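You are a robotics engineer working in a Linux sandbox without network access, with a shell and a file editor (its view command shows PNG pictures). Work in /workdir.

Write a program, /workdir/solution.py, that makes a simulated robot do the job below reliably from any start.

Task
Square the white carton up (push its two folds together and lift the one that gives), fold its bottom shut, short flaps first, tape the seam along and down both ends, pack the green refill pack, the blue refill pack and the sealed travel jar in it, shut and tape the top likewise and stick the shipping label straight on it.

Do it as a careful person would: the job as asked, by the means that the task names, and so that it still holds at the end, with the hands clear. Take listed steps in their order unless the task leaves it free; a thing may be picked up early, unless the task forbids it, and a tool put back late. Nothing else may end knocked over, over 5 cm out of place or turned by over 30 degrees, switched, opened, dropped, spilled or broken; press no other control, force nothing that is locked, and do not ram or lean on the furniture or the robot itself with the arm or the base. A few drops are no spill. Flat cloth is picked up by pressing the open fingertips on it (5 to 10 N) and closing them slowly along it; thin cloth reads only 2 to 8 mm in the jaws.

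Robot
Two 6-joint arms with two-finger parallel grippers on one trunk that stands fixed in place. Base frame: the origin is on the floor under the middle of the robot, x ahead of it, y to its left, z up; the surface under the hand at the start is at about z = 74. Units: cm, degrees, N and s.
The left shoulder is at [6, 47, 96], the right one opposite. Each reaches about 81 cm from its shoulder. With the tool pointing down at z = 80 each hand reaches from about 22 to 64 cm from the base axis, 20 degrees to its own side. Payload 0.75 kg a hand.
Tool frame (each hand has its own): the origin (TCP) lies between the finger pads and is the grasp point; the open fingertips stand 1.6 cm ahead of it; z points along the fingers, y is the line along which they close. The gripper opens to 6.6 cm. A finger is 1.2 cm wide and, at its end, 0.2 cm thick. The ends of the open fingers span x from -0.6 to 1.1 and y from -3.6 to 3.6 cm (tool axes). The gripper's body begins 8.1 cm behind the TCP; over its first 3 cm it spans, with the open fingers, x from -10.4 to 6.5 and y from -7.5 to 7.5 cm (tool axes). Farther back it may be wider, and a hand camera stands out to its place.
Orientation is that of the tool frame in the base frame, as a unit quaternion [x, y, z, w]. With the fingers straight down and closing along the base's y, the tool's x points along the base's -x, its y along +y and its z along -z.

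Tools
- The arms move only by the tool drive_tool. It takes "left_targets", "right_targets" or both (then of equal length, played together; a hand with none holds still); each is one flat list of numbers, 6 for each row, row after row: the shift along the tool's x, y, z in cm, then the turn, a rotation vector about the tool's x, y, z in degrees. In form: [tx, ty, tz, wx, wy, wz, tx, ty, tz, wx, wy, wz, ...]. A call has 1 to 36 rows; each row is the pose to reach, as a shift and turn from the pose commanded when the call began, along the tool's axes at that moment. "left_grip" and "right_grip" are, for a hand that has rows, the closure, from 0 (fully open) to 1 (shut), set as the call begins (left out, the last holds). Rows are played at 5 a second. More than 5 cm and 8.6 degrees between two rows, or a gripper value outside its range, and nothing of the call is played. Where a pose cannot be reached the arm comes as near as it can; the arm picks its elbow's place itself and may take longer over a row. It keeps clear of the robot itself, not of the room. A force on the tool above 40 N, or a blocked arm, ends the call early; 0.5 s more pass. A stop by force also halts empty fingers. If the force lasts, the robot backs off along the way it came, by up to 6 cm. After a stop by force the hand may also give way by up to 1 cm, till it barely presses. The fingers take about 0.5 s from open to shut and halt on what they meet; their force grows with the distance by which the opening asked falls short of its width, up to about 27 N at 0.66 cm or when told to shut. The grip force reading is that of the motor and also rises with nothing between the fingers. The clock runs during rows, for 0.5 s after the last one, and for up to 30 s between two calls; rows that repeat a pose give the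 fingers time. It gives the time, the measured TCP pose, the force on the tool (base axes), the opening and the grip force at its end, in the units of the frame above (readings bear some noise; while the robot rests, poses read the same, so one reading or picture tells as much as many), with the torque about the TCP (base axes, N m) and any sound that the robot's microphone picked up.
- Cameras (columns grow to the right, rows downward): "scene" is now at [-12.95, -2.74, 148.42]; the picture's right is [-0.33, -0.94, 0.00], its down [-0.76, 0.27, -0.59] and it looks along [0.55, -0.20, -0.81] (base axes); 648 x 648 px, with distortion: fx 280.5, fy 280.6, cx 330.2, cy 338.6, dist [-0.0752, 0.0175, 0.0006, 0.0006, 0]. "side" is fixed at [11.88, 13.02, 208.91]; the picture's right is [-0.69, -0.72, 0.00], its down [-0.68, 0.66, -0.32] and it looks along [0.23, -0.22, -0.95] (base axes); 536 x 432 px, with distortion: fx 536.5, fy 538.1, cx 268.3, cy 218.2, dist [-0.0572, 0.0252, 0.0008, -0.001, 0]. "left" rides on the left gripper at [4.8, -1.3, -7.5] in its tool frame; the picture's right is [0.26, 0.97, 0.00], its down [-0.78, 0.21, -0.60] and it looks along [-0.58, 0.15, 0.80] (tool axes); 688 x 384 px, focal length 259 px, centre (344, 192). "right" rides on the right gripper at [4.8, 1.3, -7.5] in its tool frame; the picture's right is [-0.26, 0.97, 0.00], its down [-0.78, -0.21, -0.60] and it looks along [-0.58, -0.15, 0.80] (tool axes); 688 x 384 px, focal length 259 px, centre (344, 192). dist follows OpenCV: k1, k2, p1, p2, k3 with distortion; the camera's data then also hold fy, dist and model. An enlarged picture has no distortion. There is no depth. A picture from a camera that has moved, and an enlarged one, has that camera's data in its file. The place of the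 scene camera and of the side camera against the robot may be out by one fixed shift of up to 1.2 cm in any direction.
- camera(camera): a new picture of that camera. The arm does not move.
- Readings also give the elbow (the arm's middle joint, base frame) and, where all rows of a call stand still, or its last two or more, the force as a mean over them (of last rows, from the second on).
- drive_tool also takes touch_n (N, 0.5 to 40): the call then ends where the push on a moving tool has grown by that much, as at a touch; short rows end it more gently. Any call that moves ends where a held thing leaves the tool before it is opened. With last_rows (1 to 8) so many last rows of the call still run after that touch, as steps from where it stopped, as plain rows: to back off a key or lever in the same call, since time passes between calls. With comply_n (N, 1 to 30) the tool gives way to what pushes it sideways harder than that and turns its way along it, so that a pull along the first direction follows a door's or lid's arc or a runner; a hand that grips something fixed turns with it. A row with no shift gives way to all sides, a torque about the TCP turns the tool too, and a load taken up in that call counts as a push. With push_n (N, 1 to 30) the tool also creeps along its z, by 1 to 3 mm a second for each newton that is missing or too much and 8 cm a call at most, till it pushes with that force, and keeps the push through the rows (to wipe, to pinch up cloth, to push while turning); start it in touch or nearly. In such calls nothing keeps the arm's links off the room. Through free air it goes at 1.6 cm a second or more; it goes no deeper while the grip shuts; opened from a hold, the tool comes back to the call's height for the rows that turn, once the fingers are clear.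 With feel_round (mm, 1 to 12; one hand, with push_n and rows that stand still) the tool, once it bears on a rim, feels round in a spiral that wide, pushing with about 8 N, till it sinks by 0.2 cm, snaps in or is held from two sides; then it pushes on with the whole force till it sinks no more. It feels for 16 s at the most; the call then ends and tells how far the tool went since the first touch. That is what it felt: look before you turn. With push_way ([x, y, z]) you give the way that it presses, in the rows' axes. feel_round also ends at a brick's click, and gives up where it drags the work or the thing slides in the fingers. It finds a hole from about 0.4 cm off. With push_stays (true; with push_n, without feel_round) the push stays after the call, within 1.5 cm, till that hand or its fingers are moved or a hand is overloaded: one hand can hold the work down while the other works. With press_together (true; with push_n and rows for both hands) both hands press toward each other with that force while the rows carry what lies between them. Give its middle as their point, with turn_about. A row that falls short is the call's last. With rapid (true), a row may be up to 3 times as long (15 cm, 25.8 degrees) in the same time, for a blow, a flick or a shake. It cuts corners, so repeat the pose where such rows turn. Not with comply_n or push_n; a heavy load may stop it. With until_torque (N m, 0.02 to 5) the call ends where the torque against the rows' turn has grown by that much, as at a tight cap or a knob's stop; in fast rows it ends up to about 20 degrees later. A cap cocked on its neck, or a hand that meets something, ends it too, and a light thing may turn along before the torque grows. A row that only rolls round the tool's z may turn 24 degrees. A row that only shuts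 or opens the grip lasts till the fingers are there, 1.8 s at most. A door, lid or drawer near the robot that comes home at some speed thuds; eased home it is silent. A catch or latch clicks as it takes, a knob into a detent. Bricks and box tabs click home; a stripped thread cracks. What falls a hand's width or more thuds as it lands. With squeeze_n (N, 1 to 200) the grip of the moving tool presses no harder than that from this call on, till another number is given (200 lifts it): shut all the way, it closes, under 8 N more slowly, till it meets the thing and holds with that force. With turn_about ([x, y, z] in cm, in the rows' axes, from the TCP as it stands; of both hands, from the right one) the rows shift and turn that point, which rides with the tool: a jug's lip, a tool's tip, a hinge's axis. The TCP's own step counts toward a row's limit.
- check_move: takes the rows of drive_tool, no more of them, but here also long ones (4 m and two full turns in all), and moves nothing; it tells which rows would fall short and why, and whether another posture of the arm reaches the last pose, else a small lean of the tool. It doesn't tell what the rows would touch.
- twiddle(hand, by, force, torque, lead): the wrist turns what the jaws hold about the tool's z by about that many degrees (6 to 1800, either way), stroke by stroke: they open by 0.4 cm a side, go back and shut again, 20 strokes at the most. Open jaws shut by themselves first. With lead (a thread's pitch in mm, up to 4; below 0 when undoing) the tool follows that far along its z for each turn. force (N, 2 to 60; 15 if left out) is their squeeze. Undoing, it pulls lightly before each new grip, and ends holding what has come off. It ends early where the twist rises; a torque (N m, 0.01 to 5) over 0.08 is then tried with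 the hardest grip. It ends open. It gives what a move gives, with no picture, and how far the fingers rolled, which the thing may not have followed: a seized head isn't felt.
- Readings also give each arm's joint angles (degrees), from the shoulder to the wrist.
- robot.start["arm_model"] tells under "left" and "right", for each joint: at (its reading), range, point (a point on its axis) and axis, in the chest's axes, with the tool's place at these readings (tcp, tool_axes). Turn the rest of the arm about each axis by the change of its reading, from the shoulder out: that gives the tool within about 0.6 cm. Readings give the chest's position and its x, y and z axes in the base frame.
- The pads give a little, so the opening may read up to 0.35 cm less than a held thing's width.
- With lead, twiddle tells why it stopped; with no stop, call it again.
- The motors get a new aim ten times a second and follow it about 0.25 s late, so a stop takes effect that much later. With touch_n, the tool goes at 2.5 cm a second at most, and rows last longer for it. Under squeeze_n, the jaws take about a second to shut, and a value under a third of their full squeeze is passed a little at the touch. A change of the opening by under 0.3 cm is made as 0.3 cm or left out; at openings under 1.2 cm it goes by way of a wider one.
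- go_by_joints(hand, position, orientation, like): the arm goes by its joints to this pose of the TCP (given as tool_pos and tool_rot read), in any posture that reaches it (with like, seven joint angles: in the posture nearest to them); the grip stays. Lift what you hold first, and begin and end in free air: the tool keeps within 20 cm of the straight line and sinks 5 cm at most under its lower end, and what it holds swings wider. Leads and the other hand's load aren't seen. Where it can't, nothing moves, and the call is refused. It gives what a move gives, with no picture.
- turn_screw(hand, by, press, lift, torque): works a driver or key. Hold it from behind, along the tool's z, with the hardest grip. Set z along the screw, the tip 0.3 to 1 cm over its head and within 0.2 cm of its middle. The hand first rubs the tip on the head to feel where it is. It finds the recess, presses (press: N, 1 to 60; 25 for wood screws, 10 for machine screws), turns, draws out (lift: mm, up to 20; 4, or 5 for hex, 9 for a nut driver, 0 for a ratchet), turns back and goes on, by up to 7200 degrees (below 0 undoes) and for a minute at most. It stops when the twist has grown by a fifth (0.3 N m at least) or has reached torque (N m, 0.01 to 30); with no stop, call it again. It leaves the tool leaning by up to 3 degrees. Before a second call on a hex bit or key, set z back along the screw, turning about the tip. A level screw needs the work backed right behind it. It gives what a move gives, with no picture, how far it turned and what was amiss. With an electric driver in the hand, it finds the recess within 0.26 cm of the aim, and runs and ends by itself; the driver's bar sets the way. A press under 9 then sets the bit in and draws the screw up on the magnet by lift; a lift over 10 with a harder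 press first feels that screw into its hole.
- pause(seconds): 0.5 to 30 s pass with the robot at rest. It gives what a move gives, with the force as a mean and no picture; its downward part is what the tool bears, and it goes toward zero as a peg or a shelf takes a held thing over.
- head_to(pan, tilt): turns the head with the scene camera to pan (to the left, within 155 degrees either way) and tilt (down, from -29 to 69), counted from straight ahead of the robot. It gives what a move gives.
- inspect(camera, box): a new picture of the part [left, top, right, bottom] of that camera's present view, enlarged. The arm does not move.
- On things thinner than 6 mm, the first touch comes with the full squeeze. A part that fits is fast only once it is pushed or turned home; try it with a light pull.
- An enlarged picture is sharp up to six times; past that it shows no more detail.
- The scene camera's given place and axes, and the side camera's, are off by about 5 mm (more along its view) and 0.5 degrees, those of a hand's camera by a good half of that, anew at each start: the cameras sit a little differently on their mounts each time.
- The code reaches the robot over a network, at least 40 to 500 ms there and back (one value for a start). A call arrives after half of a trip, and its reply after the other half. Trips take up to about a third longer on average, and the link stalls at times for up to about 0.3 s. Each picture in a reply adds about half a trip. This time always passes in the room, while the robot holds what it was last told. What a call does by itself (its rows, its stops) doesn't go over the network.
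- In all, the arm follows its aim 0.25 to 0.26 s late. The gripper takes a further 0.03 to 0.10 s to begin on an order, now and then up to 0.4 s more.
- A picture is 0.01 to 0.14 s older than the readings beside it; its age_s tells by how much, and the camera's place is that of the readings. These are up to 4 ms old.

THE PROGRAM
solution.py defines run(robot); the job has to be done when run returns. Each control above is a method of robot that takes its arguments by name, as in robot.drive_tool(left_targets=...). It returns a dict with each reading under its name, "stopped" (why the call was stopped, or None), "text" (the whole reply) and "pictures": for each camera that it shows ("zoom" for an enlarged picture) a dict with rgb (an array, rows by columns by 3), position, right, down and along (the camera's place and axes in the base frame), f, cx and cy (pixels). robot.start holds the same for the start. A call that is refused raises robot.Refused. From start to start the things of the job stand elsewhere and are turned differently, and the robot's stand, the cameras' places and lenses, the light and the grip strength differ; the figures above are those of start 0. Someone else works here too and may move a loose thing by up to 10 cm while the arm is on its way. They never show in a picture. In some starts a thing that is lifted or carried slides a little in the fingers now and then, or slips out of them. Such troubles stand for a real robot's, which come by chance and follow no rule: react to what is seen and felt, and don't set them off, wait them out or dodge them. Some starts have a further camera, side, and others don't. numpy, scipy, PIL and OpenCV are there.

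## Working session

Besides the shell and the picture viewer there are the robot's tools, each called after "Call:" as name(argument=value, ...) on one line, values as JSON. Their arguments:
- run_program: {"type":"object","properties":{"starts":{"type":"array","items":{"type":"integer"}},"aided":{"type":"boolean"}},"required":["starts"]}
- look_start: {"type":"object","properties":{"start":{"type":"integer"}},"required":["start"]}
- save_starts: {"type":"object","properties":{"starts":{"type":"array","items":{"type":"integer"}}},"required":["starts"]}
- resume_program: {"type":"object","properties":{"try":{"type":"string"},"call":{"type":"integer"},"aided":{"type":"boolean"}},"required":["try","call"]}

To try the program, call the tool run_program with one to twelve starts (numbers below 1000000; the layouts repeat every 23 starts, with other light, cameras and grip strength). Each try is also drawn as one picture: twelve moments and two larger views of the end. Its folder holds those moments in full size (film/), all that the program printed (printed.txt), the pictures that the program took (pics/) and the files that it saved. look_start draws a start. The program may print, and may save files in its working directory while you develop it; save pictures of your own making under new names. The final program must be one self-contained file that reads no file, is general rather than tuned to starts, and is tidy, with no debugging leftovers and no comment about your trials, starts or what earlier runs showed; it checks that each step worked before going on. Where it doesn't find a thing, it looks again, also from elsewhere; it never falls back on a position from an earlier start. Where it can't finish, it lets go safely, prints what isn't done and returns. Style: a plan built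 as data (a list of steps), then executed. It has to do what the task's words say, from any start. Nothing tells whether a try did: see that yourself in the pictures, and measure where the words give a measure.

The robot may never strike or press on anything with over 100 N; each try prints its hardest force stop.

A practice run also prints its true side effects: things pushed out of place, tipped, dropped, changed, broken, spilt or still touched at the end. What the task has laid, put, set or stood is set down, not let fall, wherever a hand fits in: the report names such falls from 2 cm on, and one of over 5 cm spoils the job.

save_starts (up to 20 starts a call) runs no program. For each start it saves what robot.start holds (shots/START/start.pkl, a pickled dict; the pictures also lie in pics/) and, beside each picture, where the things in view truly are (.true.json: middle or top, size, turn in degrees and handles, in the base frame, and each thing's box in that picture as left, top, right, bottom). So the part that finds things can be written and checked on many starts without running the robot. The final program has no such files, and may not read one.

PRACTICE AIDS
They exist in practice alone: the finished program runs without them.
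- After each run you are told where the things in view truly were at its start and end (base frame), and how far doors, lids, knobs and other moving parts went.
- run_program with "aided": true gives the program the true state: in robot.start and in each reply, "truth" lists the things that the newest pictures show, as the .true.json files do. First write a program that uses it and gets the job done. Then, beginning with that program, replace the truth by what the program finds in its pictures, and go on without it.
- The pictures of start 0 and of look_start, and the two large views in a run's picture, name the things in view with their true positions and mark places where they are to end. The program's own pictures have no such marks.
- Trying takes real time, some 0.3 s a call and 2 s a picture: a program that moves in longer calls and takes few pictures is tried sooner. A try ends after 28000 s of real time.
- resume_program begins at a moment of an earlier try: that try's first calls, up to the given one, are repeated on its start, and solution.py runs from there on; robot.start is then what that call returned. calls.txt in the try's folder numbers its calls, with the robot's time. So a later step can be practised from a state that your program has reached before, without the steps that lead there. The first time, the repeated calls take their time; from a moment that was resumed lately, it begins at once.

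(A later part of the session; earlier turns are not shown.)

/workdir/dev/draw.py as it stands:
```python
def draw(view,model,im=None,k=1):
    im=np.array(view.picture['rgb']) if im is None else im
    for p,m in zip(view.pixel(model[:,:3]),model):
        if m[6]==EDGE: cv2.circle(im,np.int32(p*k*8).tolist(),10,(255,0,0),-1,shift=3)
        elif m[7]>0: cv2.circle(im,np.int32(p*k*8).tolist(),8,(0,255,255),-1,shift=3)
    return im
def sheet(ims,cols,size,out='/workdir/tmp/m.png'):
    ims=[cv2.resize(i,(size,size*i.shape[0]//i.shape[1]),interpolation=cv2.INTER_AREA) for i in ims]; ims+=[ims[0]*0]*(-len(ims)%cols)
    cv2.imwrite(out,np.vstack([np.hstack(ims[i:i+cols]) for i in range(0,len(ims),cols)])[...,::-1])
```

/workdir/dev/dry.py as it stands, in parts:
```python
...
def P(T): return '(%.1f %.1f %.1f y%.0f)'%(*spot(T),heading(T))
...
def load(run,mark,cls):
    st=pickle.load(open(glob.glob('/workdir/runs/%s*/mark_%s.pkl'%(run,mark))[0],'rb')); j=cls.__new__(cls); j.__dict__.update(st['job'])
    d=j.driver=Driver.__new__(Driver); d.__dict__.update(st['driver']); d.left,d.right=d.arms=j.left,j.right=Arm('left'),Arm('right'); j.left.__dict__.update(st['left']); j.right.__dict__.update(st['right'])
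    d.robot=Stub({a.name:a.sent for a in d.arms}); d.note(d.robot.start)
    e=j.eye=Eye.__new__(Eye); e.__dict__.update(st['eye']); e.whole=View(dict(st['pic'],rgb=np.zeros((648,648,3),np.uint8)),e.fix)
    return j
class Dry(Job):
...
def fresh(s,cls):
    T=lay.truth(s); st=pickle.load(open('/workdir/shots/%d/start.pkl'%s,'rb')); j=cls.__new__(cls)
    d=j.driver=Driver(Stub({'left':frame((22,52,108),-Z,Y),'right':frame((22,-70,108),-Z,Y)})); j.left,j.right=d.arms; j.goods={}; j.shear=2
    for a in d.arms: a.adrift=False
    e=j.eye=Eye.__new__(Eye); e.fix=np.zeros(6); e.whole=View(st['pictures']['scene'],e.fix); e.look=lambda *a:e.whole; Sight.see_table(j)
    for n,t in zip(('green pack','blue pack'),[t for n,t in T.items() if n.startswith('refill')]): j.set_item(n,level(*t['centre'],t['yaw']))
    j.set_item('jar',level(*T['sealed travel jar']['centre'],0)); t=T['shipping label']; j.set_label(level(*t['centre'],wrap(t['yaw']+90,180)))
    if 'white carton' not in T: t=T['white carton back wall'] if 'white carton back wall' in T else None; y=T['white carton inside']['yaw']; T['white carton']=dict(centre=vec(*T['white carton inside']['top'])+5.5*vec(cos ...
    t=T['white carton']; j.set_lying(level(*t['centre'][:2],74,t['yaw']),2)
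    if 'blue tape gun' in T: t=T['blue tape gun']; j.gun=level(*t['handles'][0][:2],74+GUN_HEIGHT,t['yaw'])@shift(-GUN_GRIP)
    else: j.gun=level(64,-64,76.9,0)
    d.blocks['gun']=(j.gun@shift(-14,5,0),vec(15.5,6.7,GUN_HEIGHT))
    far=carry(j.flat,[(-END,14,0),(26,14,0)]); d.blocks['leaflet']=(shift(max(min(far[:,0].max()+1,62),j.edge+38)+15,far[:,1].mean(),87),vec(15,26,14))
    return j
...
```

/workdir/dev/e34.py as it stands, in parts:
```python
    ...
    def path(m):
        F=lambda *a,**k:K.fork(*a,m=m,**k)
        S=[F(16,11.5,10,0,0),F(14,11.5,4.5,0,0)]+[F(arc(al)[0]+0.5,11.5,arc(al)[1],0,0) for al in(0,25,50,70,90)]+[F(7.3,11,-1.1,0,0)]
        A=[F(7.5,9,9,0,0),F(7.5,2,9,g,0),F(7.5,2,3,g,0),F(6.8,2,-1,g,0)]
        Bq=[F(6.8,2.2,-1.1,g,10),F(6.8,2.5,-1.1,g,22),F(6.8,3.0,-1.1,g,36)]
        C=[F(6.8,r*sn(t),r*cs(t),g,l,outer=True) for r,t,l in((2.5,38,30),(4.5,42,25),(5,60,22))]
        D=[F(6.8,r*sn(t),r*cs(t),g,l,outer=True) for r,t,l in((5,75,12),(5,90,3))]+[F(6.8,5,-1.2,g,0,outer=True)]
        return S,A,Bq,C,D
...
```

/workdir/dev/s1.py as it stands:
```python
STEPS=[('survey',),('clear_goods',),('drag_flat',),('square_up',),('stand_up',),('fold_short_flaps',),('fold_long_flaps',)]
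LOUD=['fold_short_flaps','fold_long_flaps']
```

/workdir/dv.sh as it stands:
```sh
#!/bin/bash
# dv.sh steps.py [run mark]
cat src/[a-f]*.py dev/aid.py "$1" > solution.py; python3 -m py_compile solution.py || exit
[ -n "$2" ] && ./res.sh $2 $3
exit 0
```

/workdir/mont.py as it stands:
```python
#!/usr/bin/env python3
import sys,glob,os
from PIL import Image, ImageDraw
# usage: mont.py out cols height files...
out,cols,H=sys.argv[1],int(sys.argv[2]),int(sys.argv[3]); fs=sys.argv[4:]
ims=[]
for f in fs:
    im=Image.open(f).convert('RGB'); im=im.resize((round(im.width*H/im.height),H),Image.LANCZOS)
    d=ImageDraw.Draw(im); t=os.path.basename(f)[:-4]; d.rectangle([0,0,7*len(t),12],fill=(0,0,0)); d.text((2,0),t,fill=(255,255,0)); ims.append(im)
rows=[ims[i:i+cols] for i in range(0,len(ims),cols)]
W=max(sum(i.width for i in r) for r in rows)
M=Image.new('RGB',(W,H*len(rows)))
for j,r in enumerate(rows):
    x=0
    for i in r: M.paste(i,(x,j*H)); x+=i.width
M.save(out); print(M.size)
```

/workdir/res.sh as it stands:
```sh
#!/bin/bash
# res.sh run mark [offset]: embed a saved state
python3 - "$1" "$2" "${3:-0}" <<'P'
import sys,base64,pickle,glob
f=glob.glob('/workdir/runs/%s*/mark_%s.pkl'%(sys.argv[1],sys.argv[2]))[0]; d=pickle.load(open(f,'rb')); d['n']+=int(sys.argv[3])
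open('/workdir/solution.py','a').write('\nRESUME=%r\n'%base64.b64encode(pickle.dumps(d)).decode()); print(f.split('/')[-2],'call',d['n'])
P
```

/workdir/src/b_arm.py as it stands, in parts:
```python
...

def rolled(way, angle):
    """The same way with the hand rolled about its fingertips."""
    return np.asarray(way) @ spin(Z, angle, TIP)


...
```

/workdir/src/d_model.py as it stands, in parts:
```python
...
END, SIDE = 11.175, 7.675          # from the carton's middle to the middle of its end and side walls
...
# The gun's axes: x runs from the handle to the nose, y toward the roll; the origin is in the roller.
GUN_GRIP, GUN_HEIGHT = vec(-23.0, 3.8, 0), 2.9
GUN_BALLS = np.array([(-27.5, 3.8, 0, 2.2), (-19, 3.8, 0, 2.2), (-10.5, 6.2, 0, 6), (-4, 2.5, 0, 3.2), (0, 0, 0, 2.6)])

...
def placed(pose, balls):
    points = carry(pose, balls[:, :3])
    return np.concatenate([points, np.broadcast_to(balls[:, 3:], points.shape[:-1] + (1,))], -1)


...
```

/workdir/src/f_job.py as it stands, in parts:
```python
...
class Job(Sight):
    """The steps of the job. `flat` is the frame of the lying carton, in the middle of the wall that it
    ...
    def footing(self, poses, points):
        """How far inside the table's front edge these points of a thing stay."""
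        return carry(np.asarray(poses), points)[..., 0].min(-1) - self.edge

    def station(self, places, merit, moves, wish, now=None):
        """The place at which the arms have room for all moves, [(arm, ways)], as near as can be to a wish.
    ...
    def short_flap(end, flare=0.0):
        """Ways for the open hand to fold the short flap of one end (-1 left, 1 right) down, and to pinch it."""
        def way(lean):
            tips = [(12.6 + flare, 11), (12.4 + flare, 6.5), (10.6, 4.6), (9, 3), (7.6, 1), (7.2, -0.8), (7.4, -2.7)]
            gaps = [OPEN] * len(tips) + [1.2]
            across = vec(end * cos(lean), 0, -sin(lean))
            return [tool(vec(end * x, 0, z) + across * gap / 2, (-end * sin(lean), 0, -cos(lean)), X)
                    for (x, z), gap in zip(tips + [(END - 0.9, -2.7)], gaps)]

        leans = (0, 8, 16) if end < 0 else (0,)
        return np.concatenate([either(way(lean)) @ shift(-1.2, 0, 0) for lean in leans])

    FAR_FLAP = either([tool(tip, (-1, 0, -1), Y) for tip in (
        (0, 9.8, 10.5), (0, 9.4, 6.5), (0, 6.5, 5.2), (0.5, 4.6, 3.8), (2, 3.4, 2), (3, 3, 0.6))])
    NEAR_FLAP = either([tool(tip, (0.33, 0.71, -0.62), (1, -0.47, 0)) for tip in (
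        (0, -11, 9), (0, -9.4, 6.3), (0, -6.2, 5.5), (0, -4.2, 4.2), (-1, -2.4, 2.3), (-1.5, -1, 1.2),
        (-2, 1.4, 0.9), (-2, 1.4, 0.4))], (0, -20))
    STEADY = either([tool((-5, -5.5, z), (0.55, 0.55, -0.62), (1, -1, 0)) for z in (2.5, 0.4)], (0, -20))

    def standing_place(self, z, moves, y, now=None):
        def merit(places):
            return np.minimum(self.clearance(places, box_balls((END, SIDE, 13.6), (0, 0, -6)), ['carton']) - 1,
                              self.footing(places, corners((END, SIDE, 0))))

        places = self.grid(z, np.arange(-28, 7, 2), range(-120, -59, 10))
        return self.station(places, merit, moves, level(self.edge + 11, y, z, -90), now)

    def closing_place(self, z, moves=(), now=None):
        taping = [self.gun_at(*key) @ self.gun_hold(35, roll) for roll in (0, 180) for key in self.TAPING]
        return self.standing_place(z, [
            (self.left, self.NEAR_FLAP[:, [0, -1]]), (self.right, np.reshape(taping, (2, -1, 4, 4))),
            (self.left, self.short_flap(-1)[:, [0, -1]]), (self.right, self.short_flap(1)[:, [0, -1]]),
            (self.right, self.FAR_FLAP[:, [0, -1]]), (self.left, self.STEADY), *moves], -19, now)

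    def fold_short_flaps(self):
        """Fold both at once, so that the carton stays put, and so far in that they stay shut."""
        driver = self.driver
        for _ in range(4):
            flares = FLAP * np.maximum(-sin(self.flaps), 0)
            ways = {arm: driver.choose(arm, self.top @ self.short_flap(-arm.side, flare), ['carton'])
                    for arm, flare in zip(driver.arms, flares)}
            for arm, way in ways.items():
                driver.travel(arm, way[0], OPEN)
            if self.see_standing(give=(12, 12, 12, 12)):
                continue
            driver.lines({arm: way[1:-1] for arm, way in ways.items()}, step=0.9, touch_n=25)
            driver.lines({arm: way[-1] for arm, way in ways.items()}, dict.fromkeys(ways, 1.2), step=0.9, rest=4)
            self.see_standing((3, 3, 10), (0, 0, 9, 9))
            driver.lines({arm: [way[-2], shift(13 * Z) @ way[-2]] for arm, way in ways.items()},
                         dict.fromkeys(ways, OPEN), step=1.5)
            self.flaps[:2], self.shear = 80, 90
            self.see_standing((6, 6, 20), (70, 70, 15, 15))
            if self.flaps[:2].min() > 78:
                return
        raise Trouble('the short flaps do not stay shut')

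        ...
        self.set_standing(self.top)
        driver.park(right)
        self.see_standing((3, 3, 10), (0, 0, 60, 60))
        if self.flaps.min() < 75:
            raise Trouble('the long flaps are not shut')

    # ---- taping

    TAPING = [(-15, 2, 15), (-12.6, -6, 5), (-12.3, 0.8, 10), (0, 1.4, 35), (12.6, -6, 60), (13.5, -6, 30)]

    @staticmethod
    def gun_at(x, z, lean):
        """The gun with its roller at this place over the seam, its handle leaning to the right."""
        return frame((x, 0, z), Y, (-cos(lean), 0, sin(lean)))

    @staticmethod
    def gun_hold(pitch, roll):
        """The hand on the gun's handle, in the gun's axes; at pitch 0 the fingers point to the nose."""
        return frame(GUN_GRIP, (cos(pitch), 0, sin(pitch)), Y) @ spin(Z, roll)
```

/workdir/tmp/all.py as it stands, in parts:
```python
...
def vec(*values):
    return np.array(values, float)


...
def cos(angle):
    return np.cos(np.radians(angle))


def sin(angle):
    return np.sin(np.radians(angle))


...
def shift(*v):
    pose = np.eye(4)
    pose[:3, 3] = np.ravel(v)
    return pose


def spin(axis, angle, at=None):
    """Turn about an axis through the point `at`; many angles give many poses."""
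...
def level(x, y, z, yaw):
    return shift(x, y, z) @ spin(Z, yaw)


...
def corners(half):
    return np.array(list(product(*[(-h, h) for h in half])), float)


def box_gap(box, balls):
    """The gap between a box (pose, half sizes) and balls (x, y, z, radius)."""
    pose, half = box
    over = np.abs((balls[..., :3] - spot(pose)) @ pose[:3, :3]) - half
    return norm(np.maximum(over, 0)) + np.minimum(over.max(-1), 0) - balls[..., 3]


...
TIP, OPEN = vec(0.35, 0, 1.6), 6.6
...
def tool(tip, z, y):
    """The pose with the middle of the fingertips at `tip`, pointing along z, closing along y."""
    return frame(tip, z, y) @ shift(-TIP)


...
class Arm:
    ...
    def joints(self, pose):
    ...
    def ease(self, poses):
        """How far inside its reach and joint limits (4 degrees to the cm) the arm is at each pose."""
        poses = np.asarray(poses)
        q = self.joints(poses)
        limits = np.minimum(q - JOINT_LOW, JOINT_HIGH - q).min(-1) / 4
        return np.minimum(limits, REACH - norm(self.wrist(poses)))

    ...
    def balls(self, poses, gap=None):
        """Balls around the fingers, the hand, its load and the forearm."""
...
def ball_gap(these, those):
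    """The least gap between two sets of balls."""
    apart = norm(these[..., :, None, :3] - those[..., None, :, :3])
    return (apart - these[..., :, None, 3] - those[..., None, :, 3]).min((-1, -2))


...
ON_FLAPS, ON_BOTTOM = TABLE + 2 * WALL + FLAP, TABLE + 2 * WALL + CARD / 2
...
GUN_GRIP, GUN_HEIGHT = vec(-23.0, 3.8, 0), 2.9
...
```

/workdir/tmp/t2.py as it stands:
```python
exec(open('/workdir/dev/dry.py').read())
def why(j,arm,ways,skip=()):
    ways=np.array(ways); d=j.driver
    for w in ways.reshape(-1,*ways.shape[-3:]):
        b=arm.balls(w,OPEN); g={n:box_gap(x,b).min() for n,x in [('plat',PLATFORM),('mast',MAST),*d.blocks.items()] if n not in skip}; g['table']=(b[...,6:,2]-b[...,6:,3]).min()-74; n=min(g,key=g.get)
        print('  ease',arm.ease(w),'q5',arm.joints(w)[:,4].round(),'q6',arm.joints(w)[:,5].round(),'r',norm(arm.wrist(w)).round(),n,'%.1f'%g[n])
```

View /workdir/tmp/m.png

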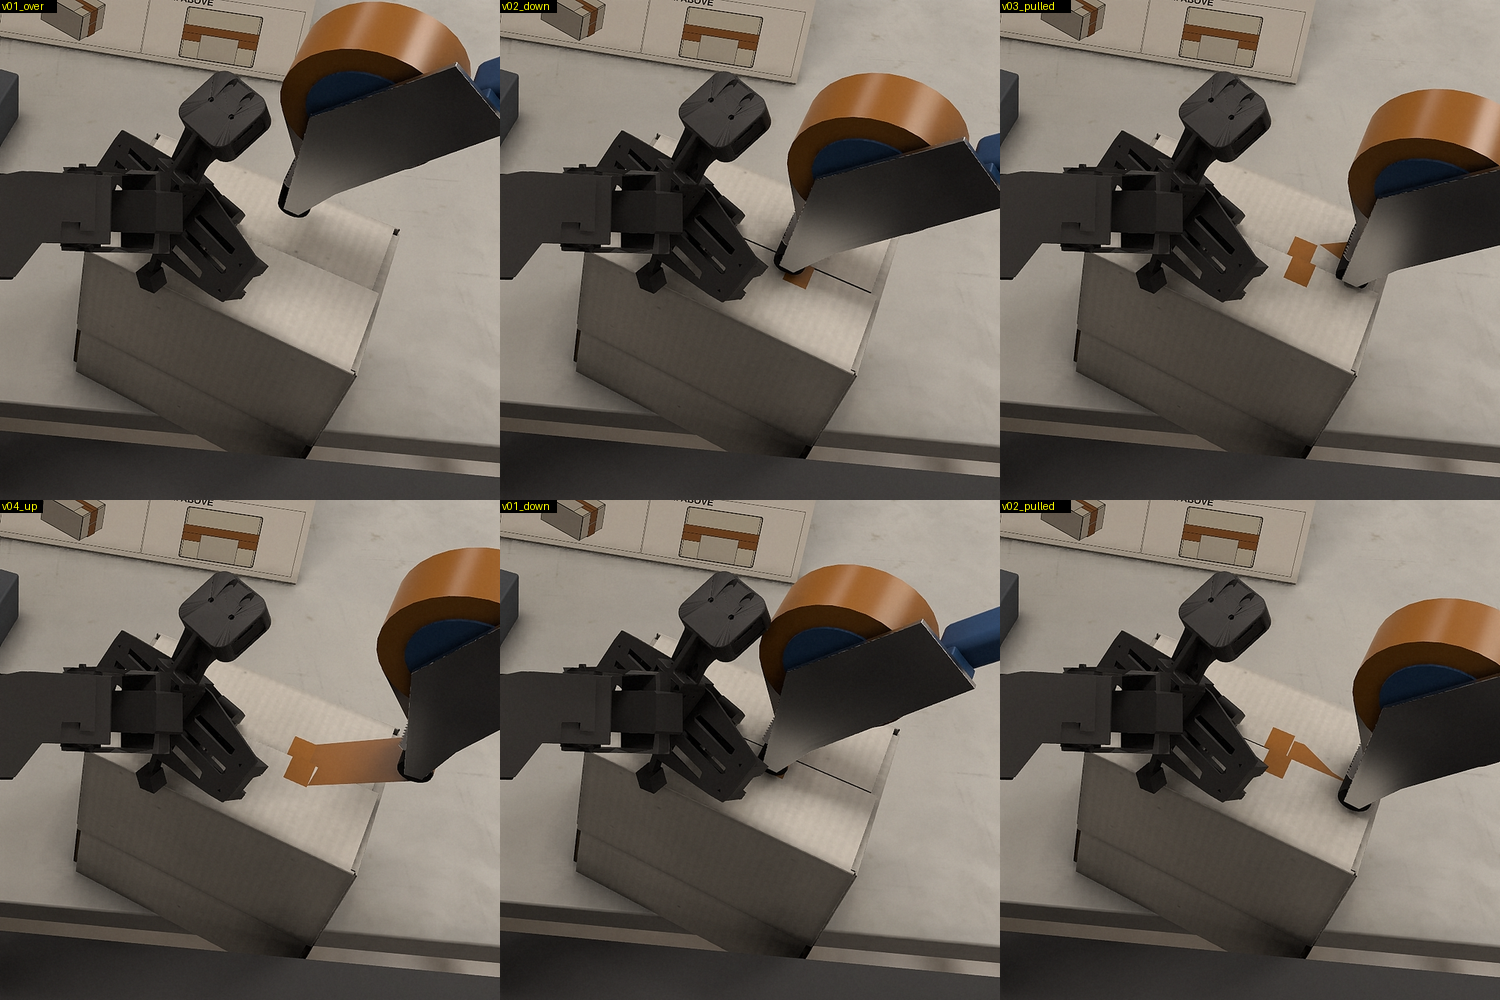

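```bash
cd /workdir && python3 - <<'E'
s=open('src/d_model.py').read()
a=s.index("GUN_BALLS ="); b=s.index("\n",a)
s=s[:a]+'''GUN_BALLS = np.array([(x, 3.8, 0, 2) for x in (-28.5, -25, -21.5, -18)] + [(0, 0, z, 1.4) for z in (-1.6, 1.6)]
                     + [(-10.55 + 2.8 * cos(a), 6.2 + 2.8 * sin(a), 0, 3.1) for a in range(0, 360, 60)] + [(-4, 2, 0, 3)])'''+s[b:]
open('src/d_model.py','w').write(s)
E
cat > tmp/t3.py <<'E'
exec(open('/workdir/tmp/t2.py').read())
j=load('095',5,Dry); L,R=j.left,j.right
top=level(32,-14,93.7,-100)
keys=[(-15,2,15),(-12.6,-6,5),(-12.3,0.8,10),(-11,1.4,18),(-10,1.4,22)]
G=np.array([top@j.gun_at(*k) for k in keys])
gb=placed(G,GUN_BALLS)
for roll in (0,180):
    H=G@j.gun_hold(35,roll); print('right',roll,R.ease(H),R.joints(H)[:,4:].round().T)
H=G@j.gun_hold(35,0); hb=R.balls(H,2.2)
box=(top@shift(0,0,-10),vec(END,SIDE,10))
for u0 in (-2,0,2,4):
  for a in (0,10,20,30,45):
    best=[]
    for e in (35,40,48):
      for roll in range(0,360,15):
        p=top@tool((u0,1.2,0.4),(sin(a)*cos(e),cos(a)*cos(e),-sin(e)),(cos(a),-sin(a),0))@spin(Z,roll,TIP)
        b=L.balls(p,0); g=ball_gap(b,gb).min(); h=ball_gap(b,hb).min(); c=box_gap(box,b[6:]).min()
        best.append((min(g,h,c+1,L.ease(p)+3),e,roll,g,h,c,L.ease(p)))
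    best.sort(reverse=True); print(u0,a,' | '.join('e%d r%d gun%.1f hand%.1f box%.1f ease%.1f'%b[1:] for b in best[:2]))
E
python3 tmp/t3.py
```

```text
right 0 [-1.3 -0.5 -1.4  3.8  6.8] [[101.  98. 104.  84.  77.]
 [ 71.  73.  68.  80.  83.]]
right 180 [-1.3 -0.5 -1.4  3.8  6.8] [[ 101.   98.  104.   84.   77.]
 [-109. -107. -112. -100.  -97.]]
-2 0 e35 r0 gun2.5 hand7.9 box3.5 ease1.1 | e35 r345 gun2.4 hand7.8 box2.4 ease1.0
-2 10 e35 r270 gun2.0 hand7.3 box0.8 ease3.4 | e35 r90 gun1.9 hand6.9 box0.7 ease0.4
-2 20 e35 r90 gun0.8 hand5.4 box0.2 ease1.2 | e35 r270 gun0.6 hand5.7 box0.4 ease5.8
-2 30 e35 r255 gun-0.4 hand4.3 box0.4 ease6.3 | e40 r255 gun-0.6 hand3.0 box1.1 ease6.5
-2 45 e35 r255 gun-1.8 hand2.8 box-0.4 ease2.2 | e40 r315 gun-1.8 hand1.5 box1.5 ease3.7
0 0 e35 r30 gun2.7 hand7.3 box1.6 ease-0.6 | e35 r15 gun2.9 hand7.3 box2.4 ease-0.7
0 10 e35 r345 gun2.6 hand8.0 box2.4 ease1.9 | e40 r255 gun2.5 hand6.2 box1.5 ease0.7
0 20 e35 r255 gun2.0 hand6.4 box0.8 ease4.0 | e40 r255 gun1.8 hand5.2 box1.4 ease2.9
0 30 e35 r255 gun0.8 hand4.6 box0.4 ease6.0 | e40 r255 gun0.4 hand3.4 box1.1 ease4.8
0 45 e48 r300 gun-0.8 hand-0.7 box2.3 ease4.3 | e40 r240 gun-0.8 hand1.2 box1.2 ease4.6
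2 0 e35 r75 gun5.0 hand6.5 box0.9 ease-2.4 | e35 r60 gun4.3 hand6.5 box0.9 ease-2.4
2 10 e35 r345 gun3.7 hand7.5 box2.4 ease0.1 | e35 r0 gun2.9 hand7.6 box3.5 ease0.2
2 20 e40 r330 gun2.6 hand6.2 box2.2 ease1.5 | e48 r315 gun2.4 hand4.7 box2.8 ease-0.5
2 30 e48 r240 gun1.9 hand2.8 box2.8 ease0.8 | e40 r315 gun1.9 hand4.3 box1.4 ease3.3
2 45 e35 r240 gun0.5 hand2.5 box0.3 ease3.6 | e40 r240 gun0.4 hand1.3 box1.2 ease4.9
4 0 e35 r75 gun6.8 hand5.6 box0.9 ease-4.3 | e35 r60 gun6.0 hand5.6 box0.9 ease-4.3
4 10 e35 r60 gun4.9 hand7.0 box1.1 ease-1.5 | e35 r75 gun4.6 hand6.9 box0.9 ease-1.5
4 20 e35 r345 gun3.1 hand7.8 box2.4 ease0.7 | e40 r45 gun2.9 hand6.2 box2.1 ease-0.1
4 30 e40 r240 gun3.5 hand5.2 box1.6 ease1.2 | e40 r225 gun2.5 hand5.1 box1.4 ease1.2
4 45 e40 r240 gun1.9 hand2.0 box1.2 ease3.1 | e40 r225 gun1.8 hand1.9 box1.4 ease3.1
```

```bash
cd /workdir && python3 - <<'E'
s=open('src/f_job.py').read()
a=s.index("    NEAR_FLAP ="); b=s.index("    def standing_place")
s=s[:a]+'''    NEAR_FLAP = np.array([[slanted((0, y, z), swing, 35) for y, z, swing in (
        (-12, 6.5, 35), (-9.4, 6.3, 35), (-6.2, 5.5, 35), (-4.2, 4.2, 35), (-2.6, 2.3, 30), (-1.5, 1.2, 20),
        (1.2, 0.9, 10), (1.2, 0.4, 10))]])
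    STEADY = np.array([[slanted((-3, -5.5, z), 35, 35) for z in (2.5, 0.4)]])

'''+s[b:]
s=s.replace("leans = (0, 8, 16)","leans = (0, 8, 16, 22)")
s=s.replace("range(-120, -59, 10))\n        return self.station(places, merit, moves, level(self.edge + 11","range(-130, -59, 5))\n        return self.station(places, merit, moves, level(self.edge + 11")
open('src/f_job.py','w').write(s)
s=open('src/b_arm.py').read()
s=s.replace('''def rolled(''','''def slanted(tip, swing, dip):
    """The hand pointing along y, swung toward x and dipped; its jaws are level, its big camera below."""
    return shift(tip) @ spin(Z, -swing) @ spin(X, -dip) @ tool(0 * Z, Y, X)


def rolled(''')
open('src/b_arm.py','w').write(s)
E
cat > tmp/t3.py <<'E'
exec(open('/workdir/tmp/t2.py').read())
j=load('095',5,Dry); L,R=j.left,j.right
print(box_gap((shift(0,0,-10),vec(END,SIDE,10)),L.balls(j.NEAR_FLAP[0],0)[:,6:-5]).min(-1))
for n in ('gun','leaflet','feeder','label','jar','green pack','blue pack'): j.driver.blocks.pop(n)
for edge in (21,26,31):
  j.edge=edge
  for grip,pitch in ((-23,35),(-21,35),(-21,45)):
    GUN_GRIP[0]=grip; Dry.gun_hold=staticmethod(lambda p,roll,pitch=pitch:Job.gun_hold(pitch,roll))
    print(edge,grip,pitch,*[(P(j.closing_place(z)),round(j.margin,1)) for z in (ON_FLAPS,ON_BOTTOM)])
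E
python3 tmp/t3.py; python3 - <<'E'
import sys,pickle; sys.path.insert(0,'/workdir/dev')
exec(open('/workdir/dev/dry.py').read())
print([round(fresh(s,Dry).edge) for s in range(23)])
E
```

```text
[12.2 10.8  8.9  7.4  5.4  4.3  4.   3.5]
21 -23 35 ('(31.0 -16.0 93.7 y-100)', np.float64(0.2)) ('(34.0 -14.0 86.3 y-100)', np.float64(2.0))
21 -21 35 ('(31.0 -14.0 93.7 y-95)', np.float64(0.7)) ('(35.5 -12.0 86.3 y-95)', np.float64(1.9))
21 -21 45 ('(31.0 -12.0 93.7 y-90)', np.float64(1.5)) ('(38.5 -8.0 86.3 y-80)', np.float64(1.9))
26 -23 35 ('(33.0 -14.0 93.7 y-90)', np.float64(-0.7)) ('(36.0 -12.0 86.3 y-90)', np.float64(1.4))
26 -21 35 ('(34.5 -14.0 93.7 y-95)', np.float64(-0.3)) ('(37.5 -14.0 86.3 y-100)', np.float64(1.6))
26 -21 45 ('(34.5 -12.0 93.7 y-90)', np.float64(0.8)) ('(39.0 -6.0 86.3 y-75)', np.float64(2.0))
31 -23 35 ('(38.0 -12.0 93.7 y-90)', np.float64(-2.8)) ('(39.5 -12.0 86.3 y-90)', np.float64(0.5))
31 -21 35 ('(38.0 -12.0 93.7 y-90)', np.float64(-1.9)) ('(41.0 -10.0 86.3 y-85)', np.float64(0.6))
31 -21 45 ('(39.5 -12.0 93.7 y-90)', np.float64(-0.7)) ('(41.0 -8.0 86.3 y-85)', np.float64(0.9))
[25, 25, 24, 23, 23, 22, 25, 24, 24, 22, 22, 26, 24, 31, 23, 23, 26, 29, 23, 22, 21, 30, 26]
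```

```bash
cd /workdir && cat > tmp/t3.py <<'E'
exec(open('/workdir/tmp/t2.py').read())
j=load('095',5,Dry); L,R=j.left,j.right
for n in ('gun','leaflet','feeder','label','jar','green pack','blue pack'): j.driver.blocks.pop(n)
Dry.TAPING=[(-14.5,-5,10),(-12.6,-6,8),(-12.6,-2,12),(-12.3,0.8,20),(0,1.4,35),(12.6,-6,60),(13.5,-6,30)]
for edge in (23,26,31):
  j.edge=edge
  for grip,pitch in ((-21,35),(-21,45),(-21,55),(-21,70)):
    GUN_GRIP[0]=grip; Dry.gun_hold=staticmethod(lambda p,roll,pitch=pitch:Job.gun_hold(pitch,roll))
    g=j.closing_place(ON_FLAPS); print(edge,grip,pitch,P(g),round(j.margin,1),R.ease(g@[j.gun_at(*k)@j.gun_hold(0,0) for k in j.TAPING]),L.ease(g@j.NEAR_FLAP[0,[0,-1]]),L.ease(g@j.short_flap(-1)[-2:,0]))
E
python3 tmp/t3.py
```

```text
23 -21 35 (33.0 -12.0 93.7 y-90) 1.2 [1.2 2.2 2.2 5.  9.7 7.4 9. ] [7.6 1.2] [7.6 6. ]
23 -21 45 (34.5 -14.0 93.7 y-100) 1.5 [ 1.5  2.5  2.6  5.6 10.7  4.   8.3] [8.  1.5] [3.2 1.1]
23 -21 55 (36.0 -8.0 93.7 y-80) 1.7 [3.  4.  4.  6.5 5.4 8.1 1.7] [6.8 1.7] [10.4  9.1]
23 -21 70 (33.0 -8.0 93.7 y-90) 2.0 [ 2.   3.2  3.5  6.1 10.9  2.8  8.6] [10.7  5.1] [10.2  8.5]
26 -21 35 (34.5 -12.0 93.7 y-90) 0.8 [0.8 1.8 1.7 4.6 9.5 8.  8.8] [7.6 0.9] [6.8 5.1]
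26 -21 45 (36.0 -10.0 93.7 y-85) 1.2 [1.6 2.6 2.6 5.3 7.2 8.2 5.2] [7.2 1.2] [8.3 6.8]
26 -21 55 (37.5 -8.0 93.7 y-80) 1.3 [2.7 3.7 3.7 6.1 5.1 8.8 1.5] [6.7 1.3] [9.6 8.3]
26 -21 70 (37.5 -12.0 93.7 y-100) 1.4 [ 1.4  2.6  2.9  5.6 10.6  2.4  8.6] [6.9 2.6] [2.7 0.5]
31 -21 35 (38.0 -12.0 93.7 y-90) -0.7 [-0.3  0.6  0.6  3.4  9.2  9.4  8.5] [7.3 0.1] [4.9 3.1]
31 -21 45 (39.5 -10.0 93.7 y-85) -0.1 [0.6 1.6 1.5 4.1 6.8 9.8 5. ] [6.9 0.3] [6.4 4.7]
31 -21 55 (41.0 -8.0 93.7 y-80) 0.3 [1.7 2.7 2.7 5.  4.4 9.5 1.5] [6.4 0.3] [7.7 6.2]
31 -21 70 (41.0 -12.0 93.7 y-100) 0.4 [ 0.4  1.6  1.9  4.5 10.9  3.5  9.4] [6.2 1.6] [ 0.5 -1.8]
```

```bash
cd /workdir && python3 - <<'E'
s=open('src/f_job.py').read()
s=s.replace("TAPING = [(-15, 2, 15), (-12.6, -6, 5), (-12.3, 0.8, 10), (0, 1.4, 35), (12.6, -6, 60), (13.5, -6, 30)]","TAPING = [(-14.5, -5, 10), (-12.6, -2, 12), (0, 1.4, 35), (12.6, -6, 60), (13.5, -6, 30)]")
s=s.replace("self.gun_hold(35, roll) for roll in (0, 180) for key in self.TAPING]","self.gun_hold(45, roll) for roll in (0, 180) for key in self.TAPING]")
s=s.replace("self.footing(places, corners((END, SIDE, 0))))","self.footing(places, corners((END, SIDE, 0))) + 1)")
s=s.replace("np.arange(-28, 7, 2), range(-130, -59, 5))","np.arange(-22, 7, 1.5), range(-120, -59, 5))")
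s=s.replace("*moves], -19, now)","*moves], -13, now)")
open('src/f_job.py','w').write(s)
s=open('src/d_model.py').read()
s=s.replace("vec(-23.0, 3.8, 0)","vec(-21.0, 3.8, 0)")
open('src/d_model.py','w').write(s)
s=open('dev/dry.py').read()
s=s.replace("@shift(-GUN_GRIP)","@shift(23.15,-3.8,0)")
open('dev/dry.py','w').write(s)
E
./dv.sh dev/s1.py 094 4
```

```text
094_start12 call 170
```

Call:
resume_program(try="runs/094_start12", call=170, aided=true)

```text
start 12: the program ran to its end; ended at 451 s after 44 calls; force stops 0; side effects: none; picture: runs/096_start12/film.png
truly, at the start (base frame, cm): white carton middle [40.0, -12.5, 74.2], turned -90.0 degrees; refill pack middle [26.2, 9.2, 76.0], turned 78.0 degrees; white carton inside top [34.5, -12.5, 81.8], turned -90.0 degrees; refill pack middle [37.0, 10.0, 76.0], turned -93.0 degrees; sealed travel jar middle [27.2, 27.3, 79.1], turned 106.0 degrees; shipping label middle [50.0, 14.0, 81.5], turned -90.0 degrees; white carton left bottom flap middle [30.5, -9.0, 74.8], turned to 0.0 degrees (shut 90.0, open 0.0); white carton left wall middle [40.0, -9.0, 74.8], turned to 2.0 degrees (shut 90.0, open 0.0); white carton front bottom flap middle [30.1, -12.5, 74.2], turned to 0.0 degrees (shut 90.0, open 0.0); white carton left top flap middle [49.5, -9.0, 74.8], turned to 0.0 degrees (shut 90.0, open 0.0); white carton front top flap middle [49.9, -12.5, 74.2], turned to 0.0 degrees (shut 90.0, open 0.0); white carton back bottom flap middle [30.1, -27.5, 75.1], turned to 0.0 degrees (shut 90.0, open 0.0); white carton back wall middle [40.0, -27.5, 75.1], turned to 178.0 degrees (shut 90.0, open 0.0); white carton back top flap middle [49.9, -27.5, 75.1], turned to 0.0 degrees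 (shut 90.0, open 0.0); label feeder middle [52.6, 14.0, 77.7], turned -90.0 degrees
truly, at the end (base frame, cm): white carton middle [35.5, -13.9, 87.6], turned -136.0 degrees; refill pack middle [60.8, 37.8, 76.0], turned 0.0 degrees; white carton inside top [40.9, -19.4, 93.1], turned -136.0 degrees; refill pack middle [43.3, 37.7, 76.0], turned -179.0 degrees; sealed travel jar middle [27.2, 27.3, 79.1], turned 106.0 degrees; shipping label middle [50.0, 14.0, 81.5], turned -90.0 degrees; white carton front bottom flap middle [35.4, -13.8, 97.5], turned to -1.5 degrees (shut 90.0, open 0.0); white carton left bottom flap middle [46.4, -14.1, 93.5], turned to 87.8 degrees (shut 90.0, open 0.0); white carton right bottom flap middle [35.7, -24.3, 93.6], turned to 85.3 degrees (shut 90.0, open 0.0); white carton front top flap middle [35.4, -13.8, 77.8], turned to -1.2 degrees (shut 90.0, open 0.0); white carton left wall middle [49.0, -11.4, 87.6], turned to 91.6 degrees (shut 90.0, open 0.0); white carton back bottom flap middle [44.9, -22.9, 96.7], turned to 38.5 degrees (shut 90.0, open 0.0); white carton right wall middle [33.0, -27.0, 87.6], turned to 91.6 degrees (shut 90.0, open 0.0); white carton back wall middle [46.5, -24.6, 87.6], turned to 88.4 degrees (shut 90.0, open 0.0); white carton left top flap middle [49.0, -11.5, 78.2], turned to 1.1 degrees (shut 90.0, open 0.0); white carton right top flap middle [33.0, -27.0, 78.2], turned to -0.0 degrees (shut 90.0, open 0.0)
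truly, parts that move: white carton left bottom flap turns from 90 (shut) to 0 (open) degrees: 0 at the start, 0 to 152.1 on the way, 87.8 at the end; white carton left wall turns from 90 (shut) to 0 (open) degrees: 2 at the start, 2 to 93 on the way, 91.6 at the end; white carton front bottom flap turns from 90 (shut) to 0 (open) degrees: 0 at the start, -8.2 to 0.2 on the way, -1.5 at the end; white carton left top flap turns from 90 (shut) to 0 (open) degrees: 0 at the start, 0 to 1.2 on the way, 1.1 at the end; white carton front top flap turns from 90 (shut) to 0 (open) degrees: 0 at the start, -7.4 to 0.9 on the way, -1.2 at the end; white carton back bottom flap turns from 90 (shut) to 0 (open) degrees: 0 at the start, -7 to 72.8 on the way, 38.5 at the end; white carton back wall turns from 90 (shut) to 0 (open) degrees: 178 at the start, 87 to 178 on the way, 88.4 at the end; white carton back top flap turns from 90 (shut) to 0 (open) degrees: 0 at the start, 0 to 1.8 on the way, 1.8 at the end
tand_up done: call 181 t=377 cpu 3 margin 1.9
     [182] l tip [-16.3  -1.1  10.8] err [-0.1  0.1  0.2] F [-0.4 -0.1  0.3] w 6.6 
     [183] r tip [15.9 -1.  10.8] err [-0.   0.2 -0.1] F [-4.2  9.5  3.4] w 6.6 
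   v17 top (30.6 -12.2 93.7 y-81) sh 83 [-1.  2.  0. -2.] q 0.50 true (30.9 -12.1 y-81) z 93.6 tilt 0 sh 82 bbf=-1 fbf=-1 lbf=0 rbf=0
     [187] l tip [-10.5  -0.4  -2. ] err [0.2 0.7 1.2] F [1.1 1.3 9.1] w 6.6 r tip [10.7 -0.7 -2.1] err [0.  0.3 0.6] F [-0.6  1.1  6.7] w 6.6 
     [188] l tip [-10.5  -1.   -2.2] err [0.4 0.1 0.5] F [5.5 2.3 3.6] w 1.3 r tip [10.8 -0.8 -2.2] err [-0.1  0.2  0.5] F [ 1.2 -0.4  6.4] w 1.4 
   v18 top (30.4 -12.4 93.7 y-78) sh 88 [-1.  2. -0. -2.] q 0.55 true (30.8 -12.2 y-79) z 93.6 tilt 0 sh 88 bbf=-1 fbf=-1 lbf=152 rbf=149
     [192] l tip [-10.9  -0.4  10. ] err [-0.1  0.1  0.2] F [-16.7  -4.4  -7.4] w 6.6 r tip [10.6 -1.3  9.6] err [ 0.1  0.1 -0.7] F [-0.9  0.8 -6.2] w 6.6 
   v19 top (30.5 -12.3 93.7 y-80) sh 90 [85. 85. -0. -2.] q 0.60 true (30.8 -12.2 y-79) z 93.6 tilt 0 sh 88 bbf=-1 fbf=-1 lbf=87 rbf=85
#6 fold_short_flaps done: call 195 t=407 cpu 4 margin 1.9
     [196] l tip [  0.1 -12.    5.9] err [ 0.1 -0.  -0.6] F [13.6 -3.5  2.5] w 0.0 
     [198] r tip [ 0.   9.7 10.9] err [ 0.  -0.1  0.4] F [-0.6  1.8  4.2] w 0.0 
     [199] l tip [ 0.2 -2.2  1.4] err [ 0.1 -0.7  0.2] F [-20.3   0.4  -0.5] w 0.0 r tip [2.8 3.3 0.9] err [-0.2  0.3  0.3] F [-1.4  9.3  5.7] w 0.0 
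     [200] r tip [2.8 3.3 0.9] err [-0.2  0.3  0.4] F [ 0.1  5.2 11.8] w 0.0 
   v20 top (33.4 -12.4 93.7 y-94) sh 90 [85. 85. 55. 53.] q 0.38 true (37.0 -12.9 y-96) z 93.6 tilt 0 sh 92 bbf=72 fbf=-2 lbf=89 rbf=88
     [204] l tip [ 0.7 -0.2 -0.4] err [ 0.7 -1.4 -1.2] F [12.1 -0.9 -1.2] w 0.0 
     [205] l tip [ 0.3  0.9 -0.4] err [ 1.  -1.8 -1.2] F [20.3  0.1  0.2] w 0.0 
     [206] l tip [ 0.   1.1 -0.3] err [ 1.  -1.8 -1.2] F [18.1 -0.6  0.8] w 0.0 
     [207] l tip [ 0.3  1.6 -0.4] err [ 1.1 -1.4  0.5] F [-1.3 -4.2 10.6] w 0.0 
     [208] r tip [5.2 0.6 8.9] err [-0.1 -0.2 -1.6] F [-0.8 -0.7 -6.1] w 0.0 
     [209] r tip [58.2 -7.7 11.5] err [-0.1  0.1 -1.2] F [-1.1  0.8 -5.4] w 0.0 
   v21 top (35.5 -12.1 93.7 y-104) sh 90 [85. 85. 19. 48.] q 0.26 true (41.0 -19.2 y-136) z 93.6 tilt 0 sh 92 bbf=38 fbf=-1 lbf=87 rbf=85
TROUBLE fold_long_flaps the long flaps are not shut
   at l tip [ 36.5 -11.9  90.4] err [ 0.  -0.2 -2.4] F [-1.2  2.4  2.3] w 0.0 ease 2.4
   at r tip [ 21.7 -69.9 106. ] err [ 0.1  0.1 -0.4] F [-0.2  1.1 -5.5] w 0.0 ease 8.3
```

```bash
cd /workdir && python3 - <<'E'
s=open('src/f_job.py').read()
s=s.replace("(0, 9.8, 10.5), (0, 9.4, 6.5), (0, 6.5, 5.2), (0.5, 4.6, 3.8), (2, 3.4, 2), (3, 3, 0.6))])","(0, 10.5, 10.5), (0, 10, 5.2), (0, 4.2, 4.8), (1, 3.2, 3.2), (2, 3, 1.8), (3, 3, 0.6))])")
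s=s.replace("(-12, 6.5, 35), (-9.4, 6.3, 35), (-6.2, 5.5, 35), (-4.2, 4.2, 35), (-2.6, 2.3, 30), (-1.5, 1.2, 20),","(-12, 6.5, 35), (-9.6, 5.7, 35), (-3.8, 5.3, 35), (-2.8, 3.6, 35), (-2.4, 2.1, 30), (-1.5, 1.2, 20),")
s=s.replace("dict.fromkeys(ways, 1.2), step=0.9, rest=4)","dict.fromkeys(ways, 0), step=0.9, rest=5)")
s=s.replace("[OPEN] * len(tips) + [1.2]","[OPEN] * len(tips) + [0.8]").replace("[(END - 0.9, -2.7)]","[(END - 0.5, -2.7)]")
s=s.replace("self.flaps[:2], self.shear = 80, 90","self.flaps[:2], self.shear = 90, 90")
open('src/f_job.py','w').write(s)
E
./dv.sh dev/s1.py 096 5
```

```text
096_start12 call 181
```

Call:
resume_program(try="runs/096_start12", call=181, aided=true)

```text
start 12: the program ran to its end; ended at 453 s after 34 calls; force stops 0; side effects: order box front bottom is still touched; picture: runs/097_start12/film.png
truly, at the start (base frame, cm): white carton middle [40.0, -12.5, 74.2], turned -90.0 degrees; refill pack middle [26.2, 9.2, 76.0], turned 78.0 degrees; white carton inside top [34.5, -12.5, 81.8], turned -90.0 degrees; refill pack middle [37.0, 10.0, 76.0], turned -93.0 degrees; sealed travel jar middle [27.2, 27.3, 79.1], turned 106.0 degrees; shipping label middle [50.0, 14.0, 81.5], turned -90.0 degrees; white carton left bottom flap middle [30.5, -9.0, 74.8], turned to 0.0 degrees (shut 90.0, open 0.0); white carton left wall middle [40.0, -9.0, 74.8], turned to 2.0 degrees (shut 90.0, open 0.0); white carton front bottom flap middle [30.1, -12.5, 74.2], turned to 0.0 degrees (shut 90.0, open 0.0); white carton left top flap middle [49.5, -9.0, 74.8], turned to 0.0 degrees (shut 90.0, open 0.0); white carton front top flap middle [49.9, -12.5, 74.2], turned to 0.0 degrees (shut 90.0, open 0.0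); white carton back bottom flap middle [30.1, -27.5, 75.1], turned to 0.0 degrees (shut 90.0, open 0.0); white carton back wall middle [40.0, -27.5, 75.1], turned to 178.0 degrees (shut 90.0, open 0.0); white carton back top flap middle [49.9, -27.5, 75.1], turned to 0.0 degrees (shut 90.0, open 0.0); label feeder middle [52.6, 14.0, 77.7], turned -90.0 degrees
truly, at the end (base frame, cm): white carton middle [31.7, -10.6, 87.6], turned -111.0 degrees; refill pack middle [60.8, 37.8, 76.0], turned 0.0 degrees; white carton inside top [38.9, -13.4, 93.1], turned -111.0 degrees; refill pack middle [43.3, 37.7, 76.0], turned -179.0 degrees; sealed travel jar middle [27.2, 27.3, 79.1], turned 106.0 degrees; shipping label middle [50.0, 14.0, 81.5], turned -90.0 degrees; white carton front bottom flap middle [35.3, -12.0, 93.6], turned to 90.6 degrees (shut 90.0, open 0.0); white carton left bottom flap middle [41.3, -6.7, 92.6], turned to 99.6 degrees (shut 90.0, open 0.0); white carton back bottom flap middle [43.0, -15.7, 95.9], turned to 52.8 degrees (shut 90.0, open 0.0); white carton left wall middle [42.8, -3.2, 87.6], turned to 87.4 degrees (shut 90.0, open 0.0); white carton right bottom flap middle [36.3, -20.7, 92.7], turned to 99.2 degrees (shut 90.0, open 0.0); white carton back wall middle [45.8, -16.7, 87.5], turned to 92.6 degrees (shut 90.0, open 0.0); white carton right wall middle [34.8, -24.1, 87.6], turned to 87.4 degrees (shut 90.0, open 0.0); white carton front top flap middle [31.7, -10.6, 77.8], turned to -0.2 degrees (shut 90.0, open 0.0); white carton left top flap middle [42.7, -3.3, 78.1], turned to 0.6 degrees (shut 90.0, open 0.0); white carton right top flap middle [34.8, -24.0, 78.1], turned to 1.4 degrees (shut 90.0, open 0.0)
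truly, parts that move: white carton left bottom flap turns from 90 (shut) to 0 (open) degrees: 0 at the start, 0 to 172 on the way, 99.6 at the end; white carton left wall turns from 90 (shut) to 0 (open) degrees: 2 at the start, 2 to 93 on the way, 87.4 at the end; white carton front bottom flap turns from 90 (shut) to 0 (open) degrees: 0 at the start, -1.5 to 90.6 on the way, 90.6 at the end; white carton left top flap turns from 90 (shut) to 0 (open) degrees: 0 at the start, 0 to 1.2 on the way, 0.6 at the end; white carton front top flap turns from 90 (shut) to 0 (open) degrees: 0 at the start, -5.9 to 0.9 on the way, -0.2 at the end; white carton back bottom flap turns from 90 (shut) to 0 (open) degrees: 0 at the start, -7 to 90.6 on the way, 52.8 at the end; white carton back wall turns from 90 (shut) to 0 (open) degrees: 178 at the start, 87 to 178 on the way, 92.6 at the end; white carton back top flap turns from 90 (shut) to 0 (open) degrees: 0 at the start, 0 to 18.6 on the way, 10.2 at the end
 0.1] F [-8.3 -2.7 -3.3] w 6.6 
     [183] r tip [15.9 -1.  10.8] err [ 0.   0.2 -0.2] F [-3.6  9.4  5. ] w 6.6 
   v17 top (30.7 -12.2 93.7 y-81) sh 83 [ 1.  2. -0. -1.] q 0.51 true (30.9 -12.1 y-81) z 93.6 tilt 0 sh 82 bbf=-1 fbf=-1 lbf=0 rbf=0
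     [187] l tip [-10.6  -0.5  -2. ] err [0.1 0.7 1.2] F [2.2 0.8 8.8] w 6.6 r tip [10.7 -0.8 -2. ] err [0.1 0.4 0.6] F [-0.1  1.5  8.8] w 6.6 
     [188] l tip [-10.9  -1.2  -2.5] err [0.2 0.  0.2] F [-2.5 -2.   0.2] w 0.6 r tip [11.1 -0.8 -2.3] err [0.1 0.4 0.4] F [-0.5  3.1  5.1] w 0.5 
   v18 top (30.5 -12.3 93.7 y-79) sh 88 [ 1.  2.  1. -1.] q 0.65 true (30.8 -12.2 y-78) z 93.6 tilt 0 sh 87 bbf=-1 fbf=-1 lbf=172 rbf=172
     [192] l tip [-10.8  -0.5  10. ] err [-0.1  0.1  0.1] F [-17.6  -4.3  -8. ] w 6.6 r tip [10.7 -1.4  9.5] err [ 0.2  0.1 -0.8] F [ 0.6  1.6 -6.6] w 6.5 
   v19 top (30.7 -12.2 93.7 y-80) sh 90 [109. 105.  -2.   0.] q 0.57 true (30.8 -12.2 y-78) z 93.6 tilt 0 sh 87 bbf=-1 fbf=-1 lbf=110 rbf=110
#6 fold_short_flaps done: call 195 t=406 cpu 4 margin 1.9
     [196] l tip [  0.1 -12.    6.1] err [ 0.1 -0.  -0.4] F [11.9 -3.5  1.1] w 0.0 
     [198] r tip [-0.  10.4 10.8] err [-0.  -0.1  0.3] F [-0.4  1.   3.1] w 0.0 
     [199] l tip [ 1.  -5.2  3.2] err [ 0.9 -3.6  1.9] F [-3.7 -6.3 10.1] w 0.0 r tip [2.8 3.6 1.8] err [-0.1  0.6  1.1] F [-2.8  6.2  8.4] w 0.0 
     [200] r tip [2.8 3.6 1.5] err [-0.2  0.5  0.4] F [-0.9  4.9  9.1] w 0.0 
   v20 top (31.1 -13.5 93.7 y-92) sh 90 [109. 105.  50.  73.] q 0.68 true (31.5 -13.5 y-92) z 93.6 tilt 0 sh 88 bbf=79 fbf=44 lbf=99 rbf=99
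     [204] l tip [ 1.3 -1.6  2.2] err [ 1.2 -2.8  1.3] F [-13.8  -9.1   6.5] w 0.0 
     [205] l tip [ 1.4 -1.   1.9] err [ 2.6 -5.   1. ] F [12.2 -9.1 10.3] w 0.0 
     [206] l tip [ 1.3 -0.7  1.9] err [ 3.7 -6.8  1. ] F [ 15.5 -11.2  10.3] w 0.0 
     [207] l tip [0.5 1.3 2.2] err [ 4.  -6.7  1.3] F [ 16.7 -10.1  11.3] w 0.0 
     [208] l tip [0.5 1.5 2.2] err [ 4.  -6.4  0.7] F [ 11.1 -12.   13.3] w 0.0 
     [209] r tip [3.9 2.9 8.1] err [-0.2 -0.2 -2.9] F [-0.7  1.  -6.5] w 0.0 
     [210] r tip [56.6 -7.  10.2] err [-0.3  0.  -2.5] F [ 1.9  2.7 -2.5] w 0.0 
   v21 top (31.1 -13.5 93.7 y-92) sh 90 [109. 105.  50.  73.] q 0.22 true (38.8 -13.7 y-111) z 93.6 tilt 1 sh 87 bbf=52 fbf=90 lbf=99 rbf=99
TROUBLE fold_long_flaps the carton is not to be seen
   at l tip [ 39.7 -10.5  94.3] err [ 0.4 -0.4 -0.9] F [-0.9  2.8 10.2] w 0.0 ease 2.4
   at r tip [ 21.7 -69.8 106. ] err [ 0.   0.2 -0.4] F [ 0.1  2.5 -5.4] w 0.0 ease 8.4
```

```bash
cd /workdir && python3 mont.py tmp/m.png 2 700 runs/097*/v019_top.png runs/097*/v020_top.png
```

```text
(1400, 700)
```

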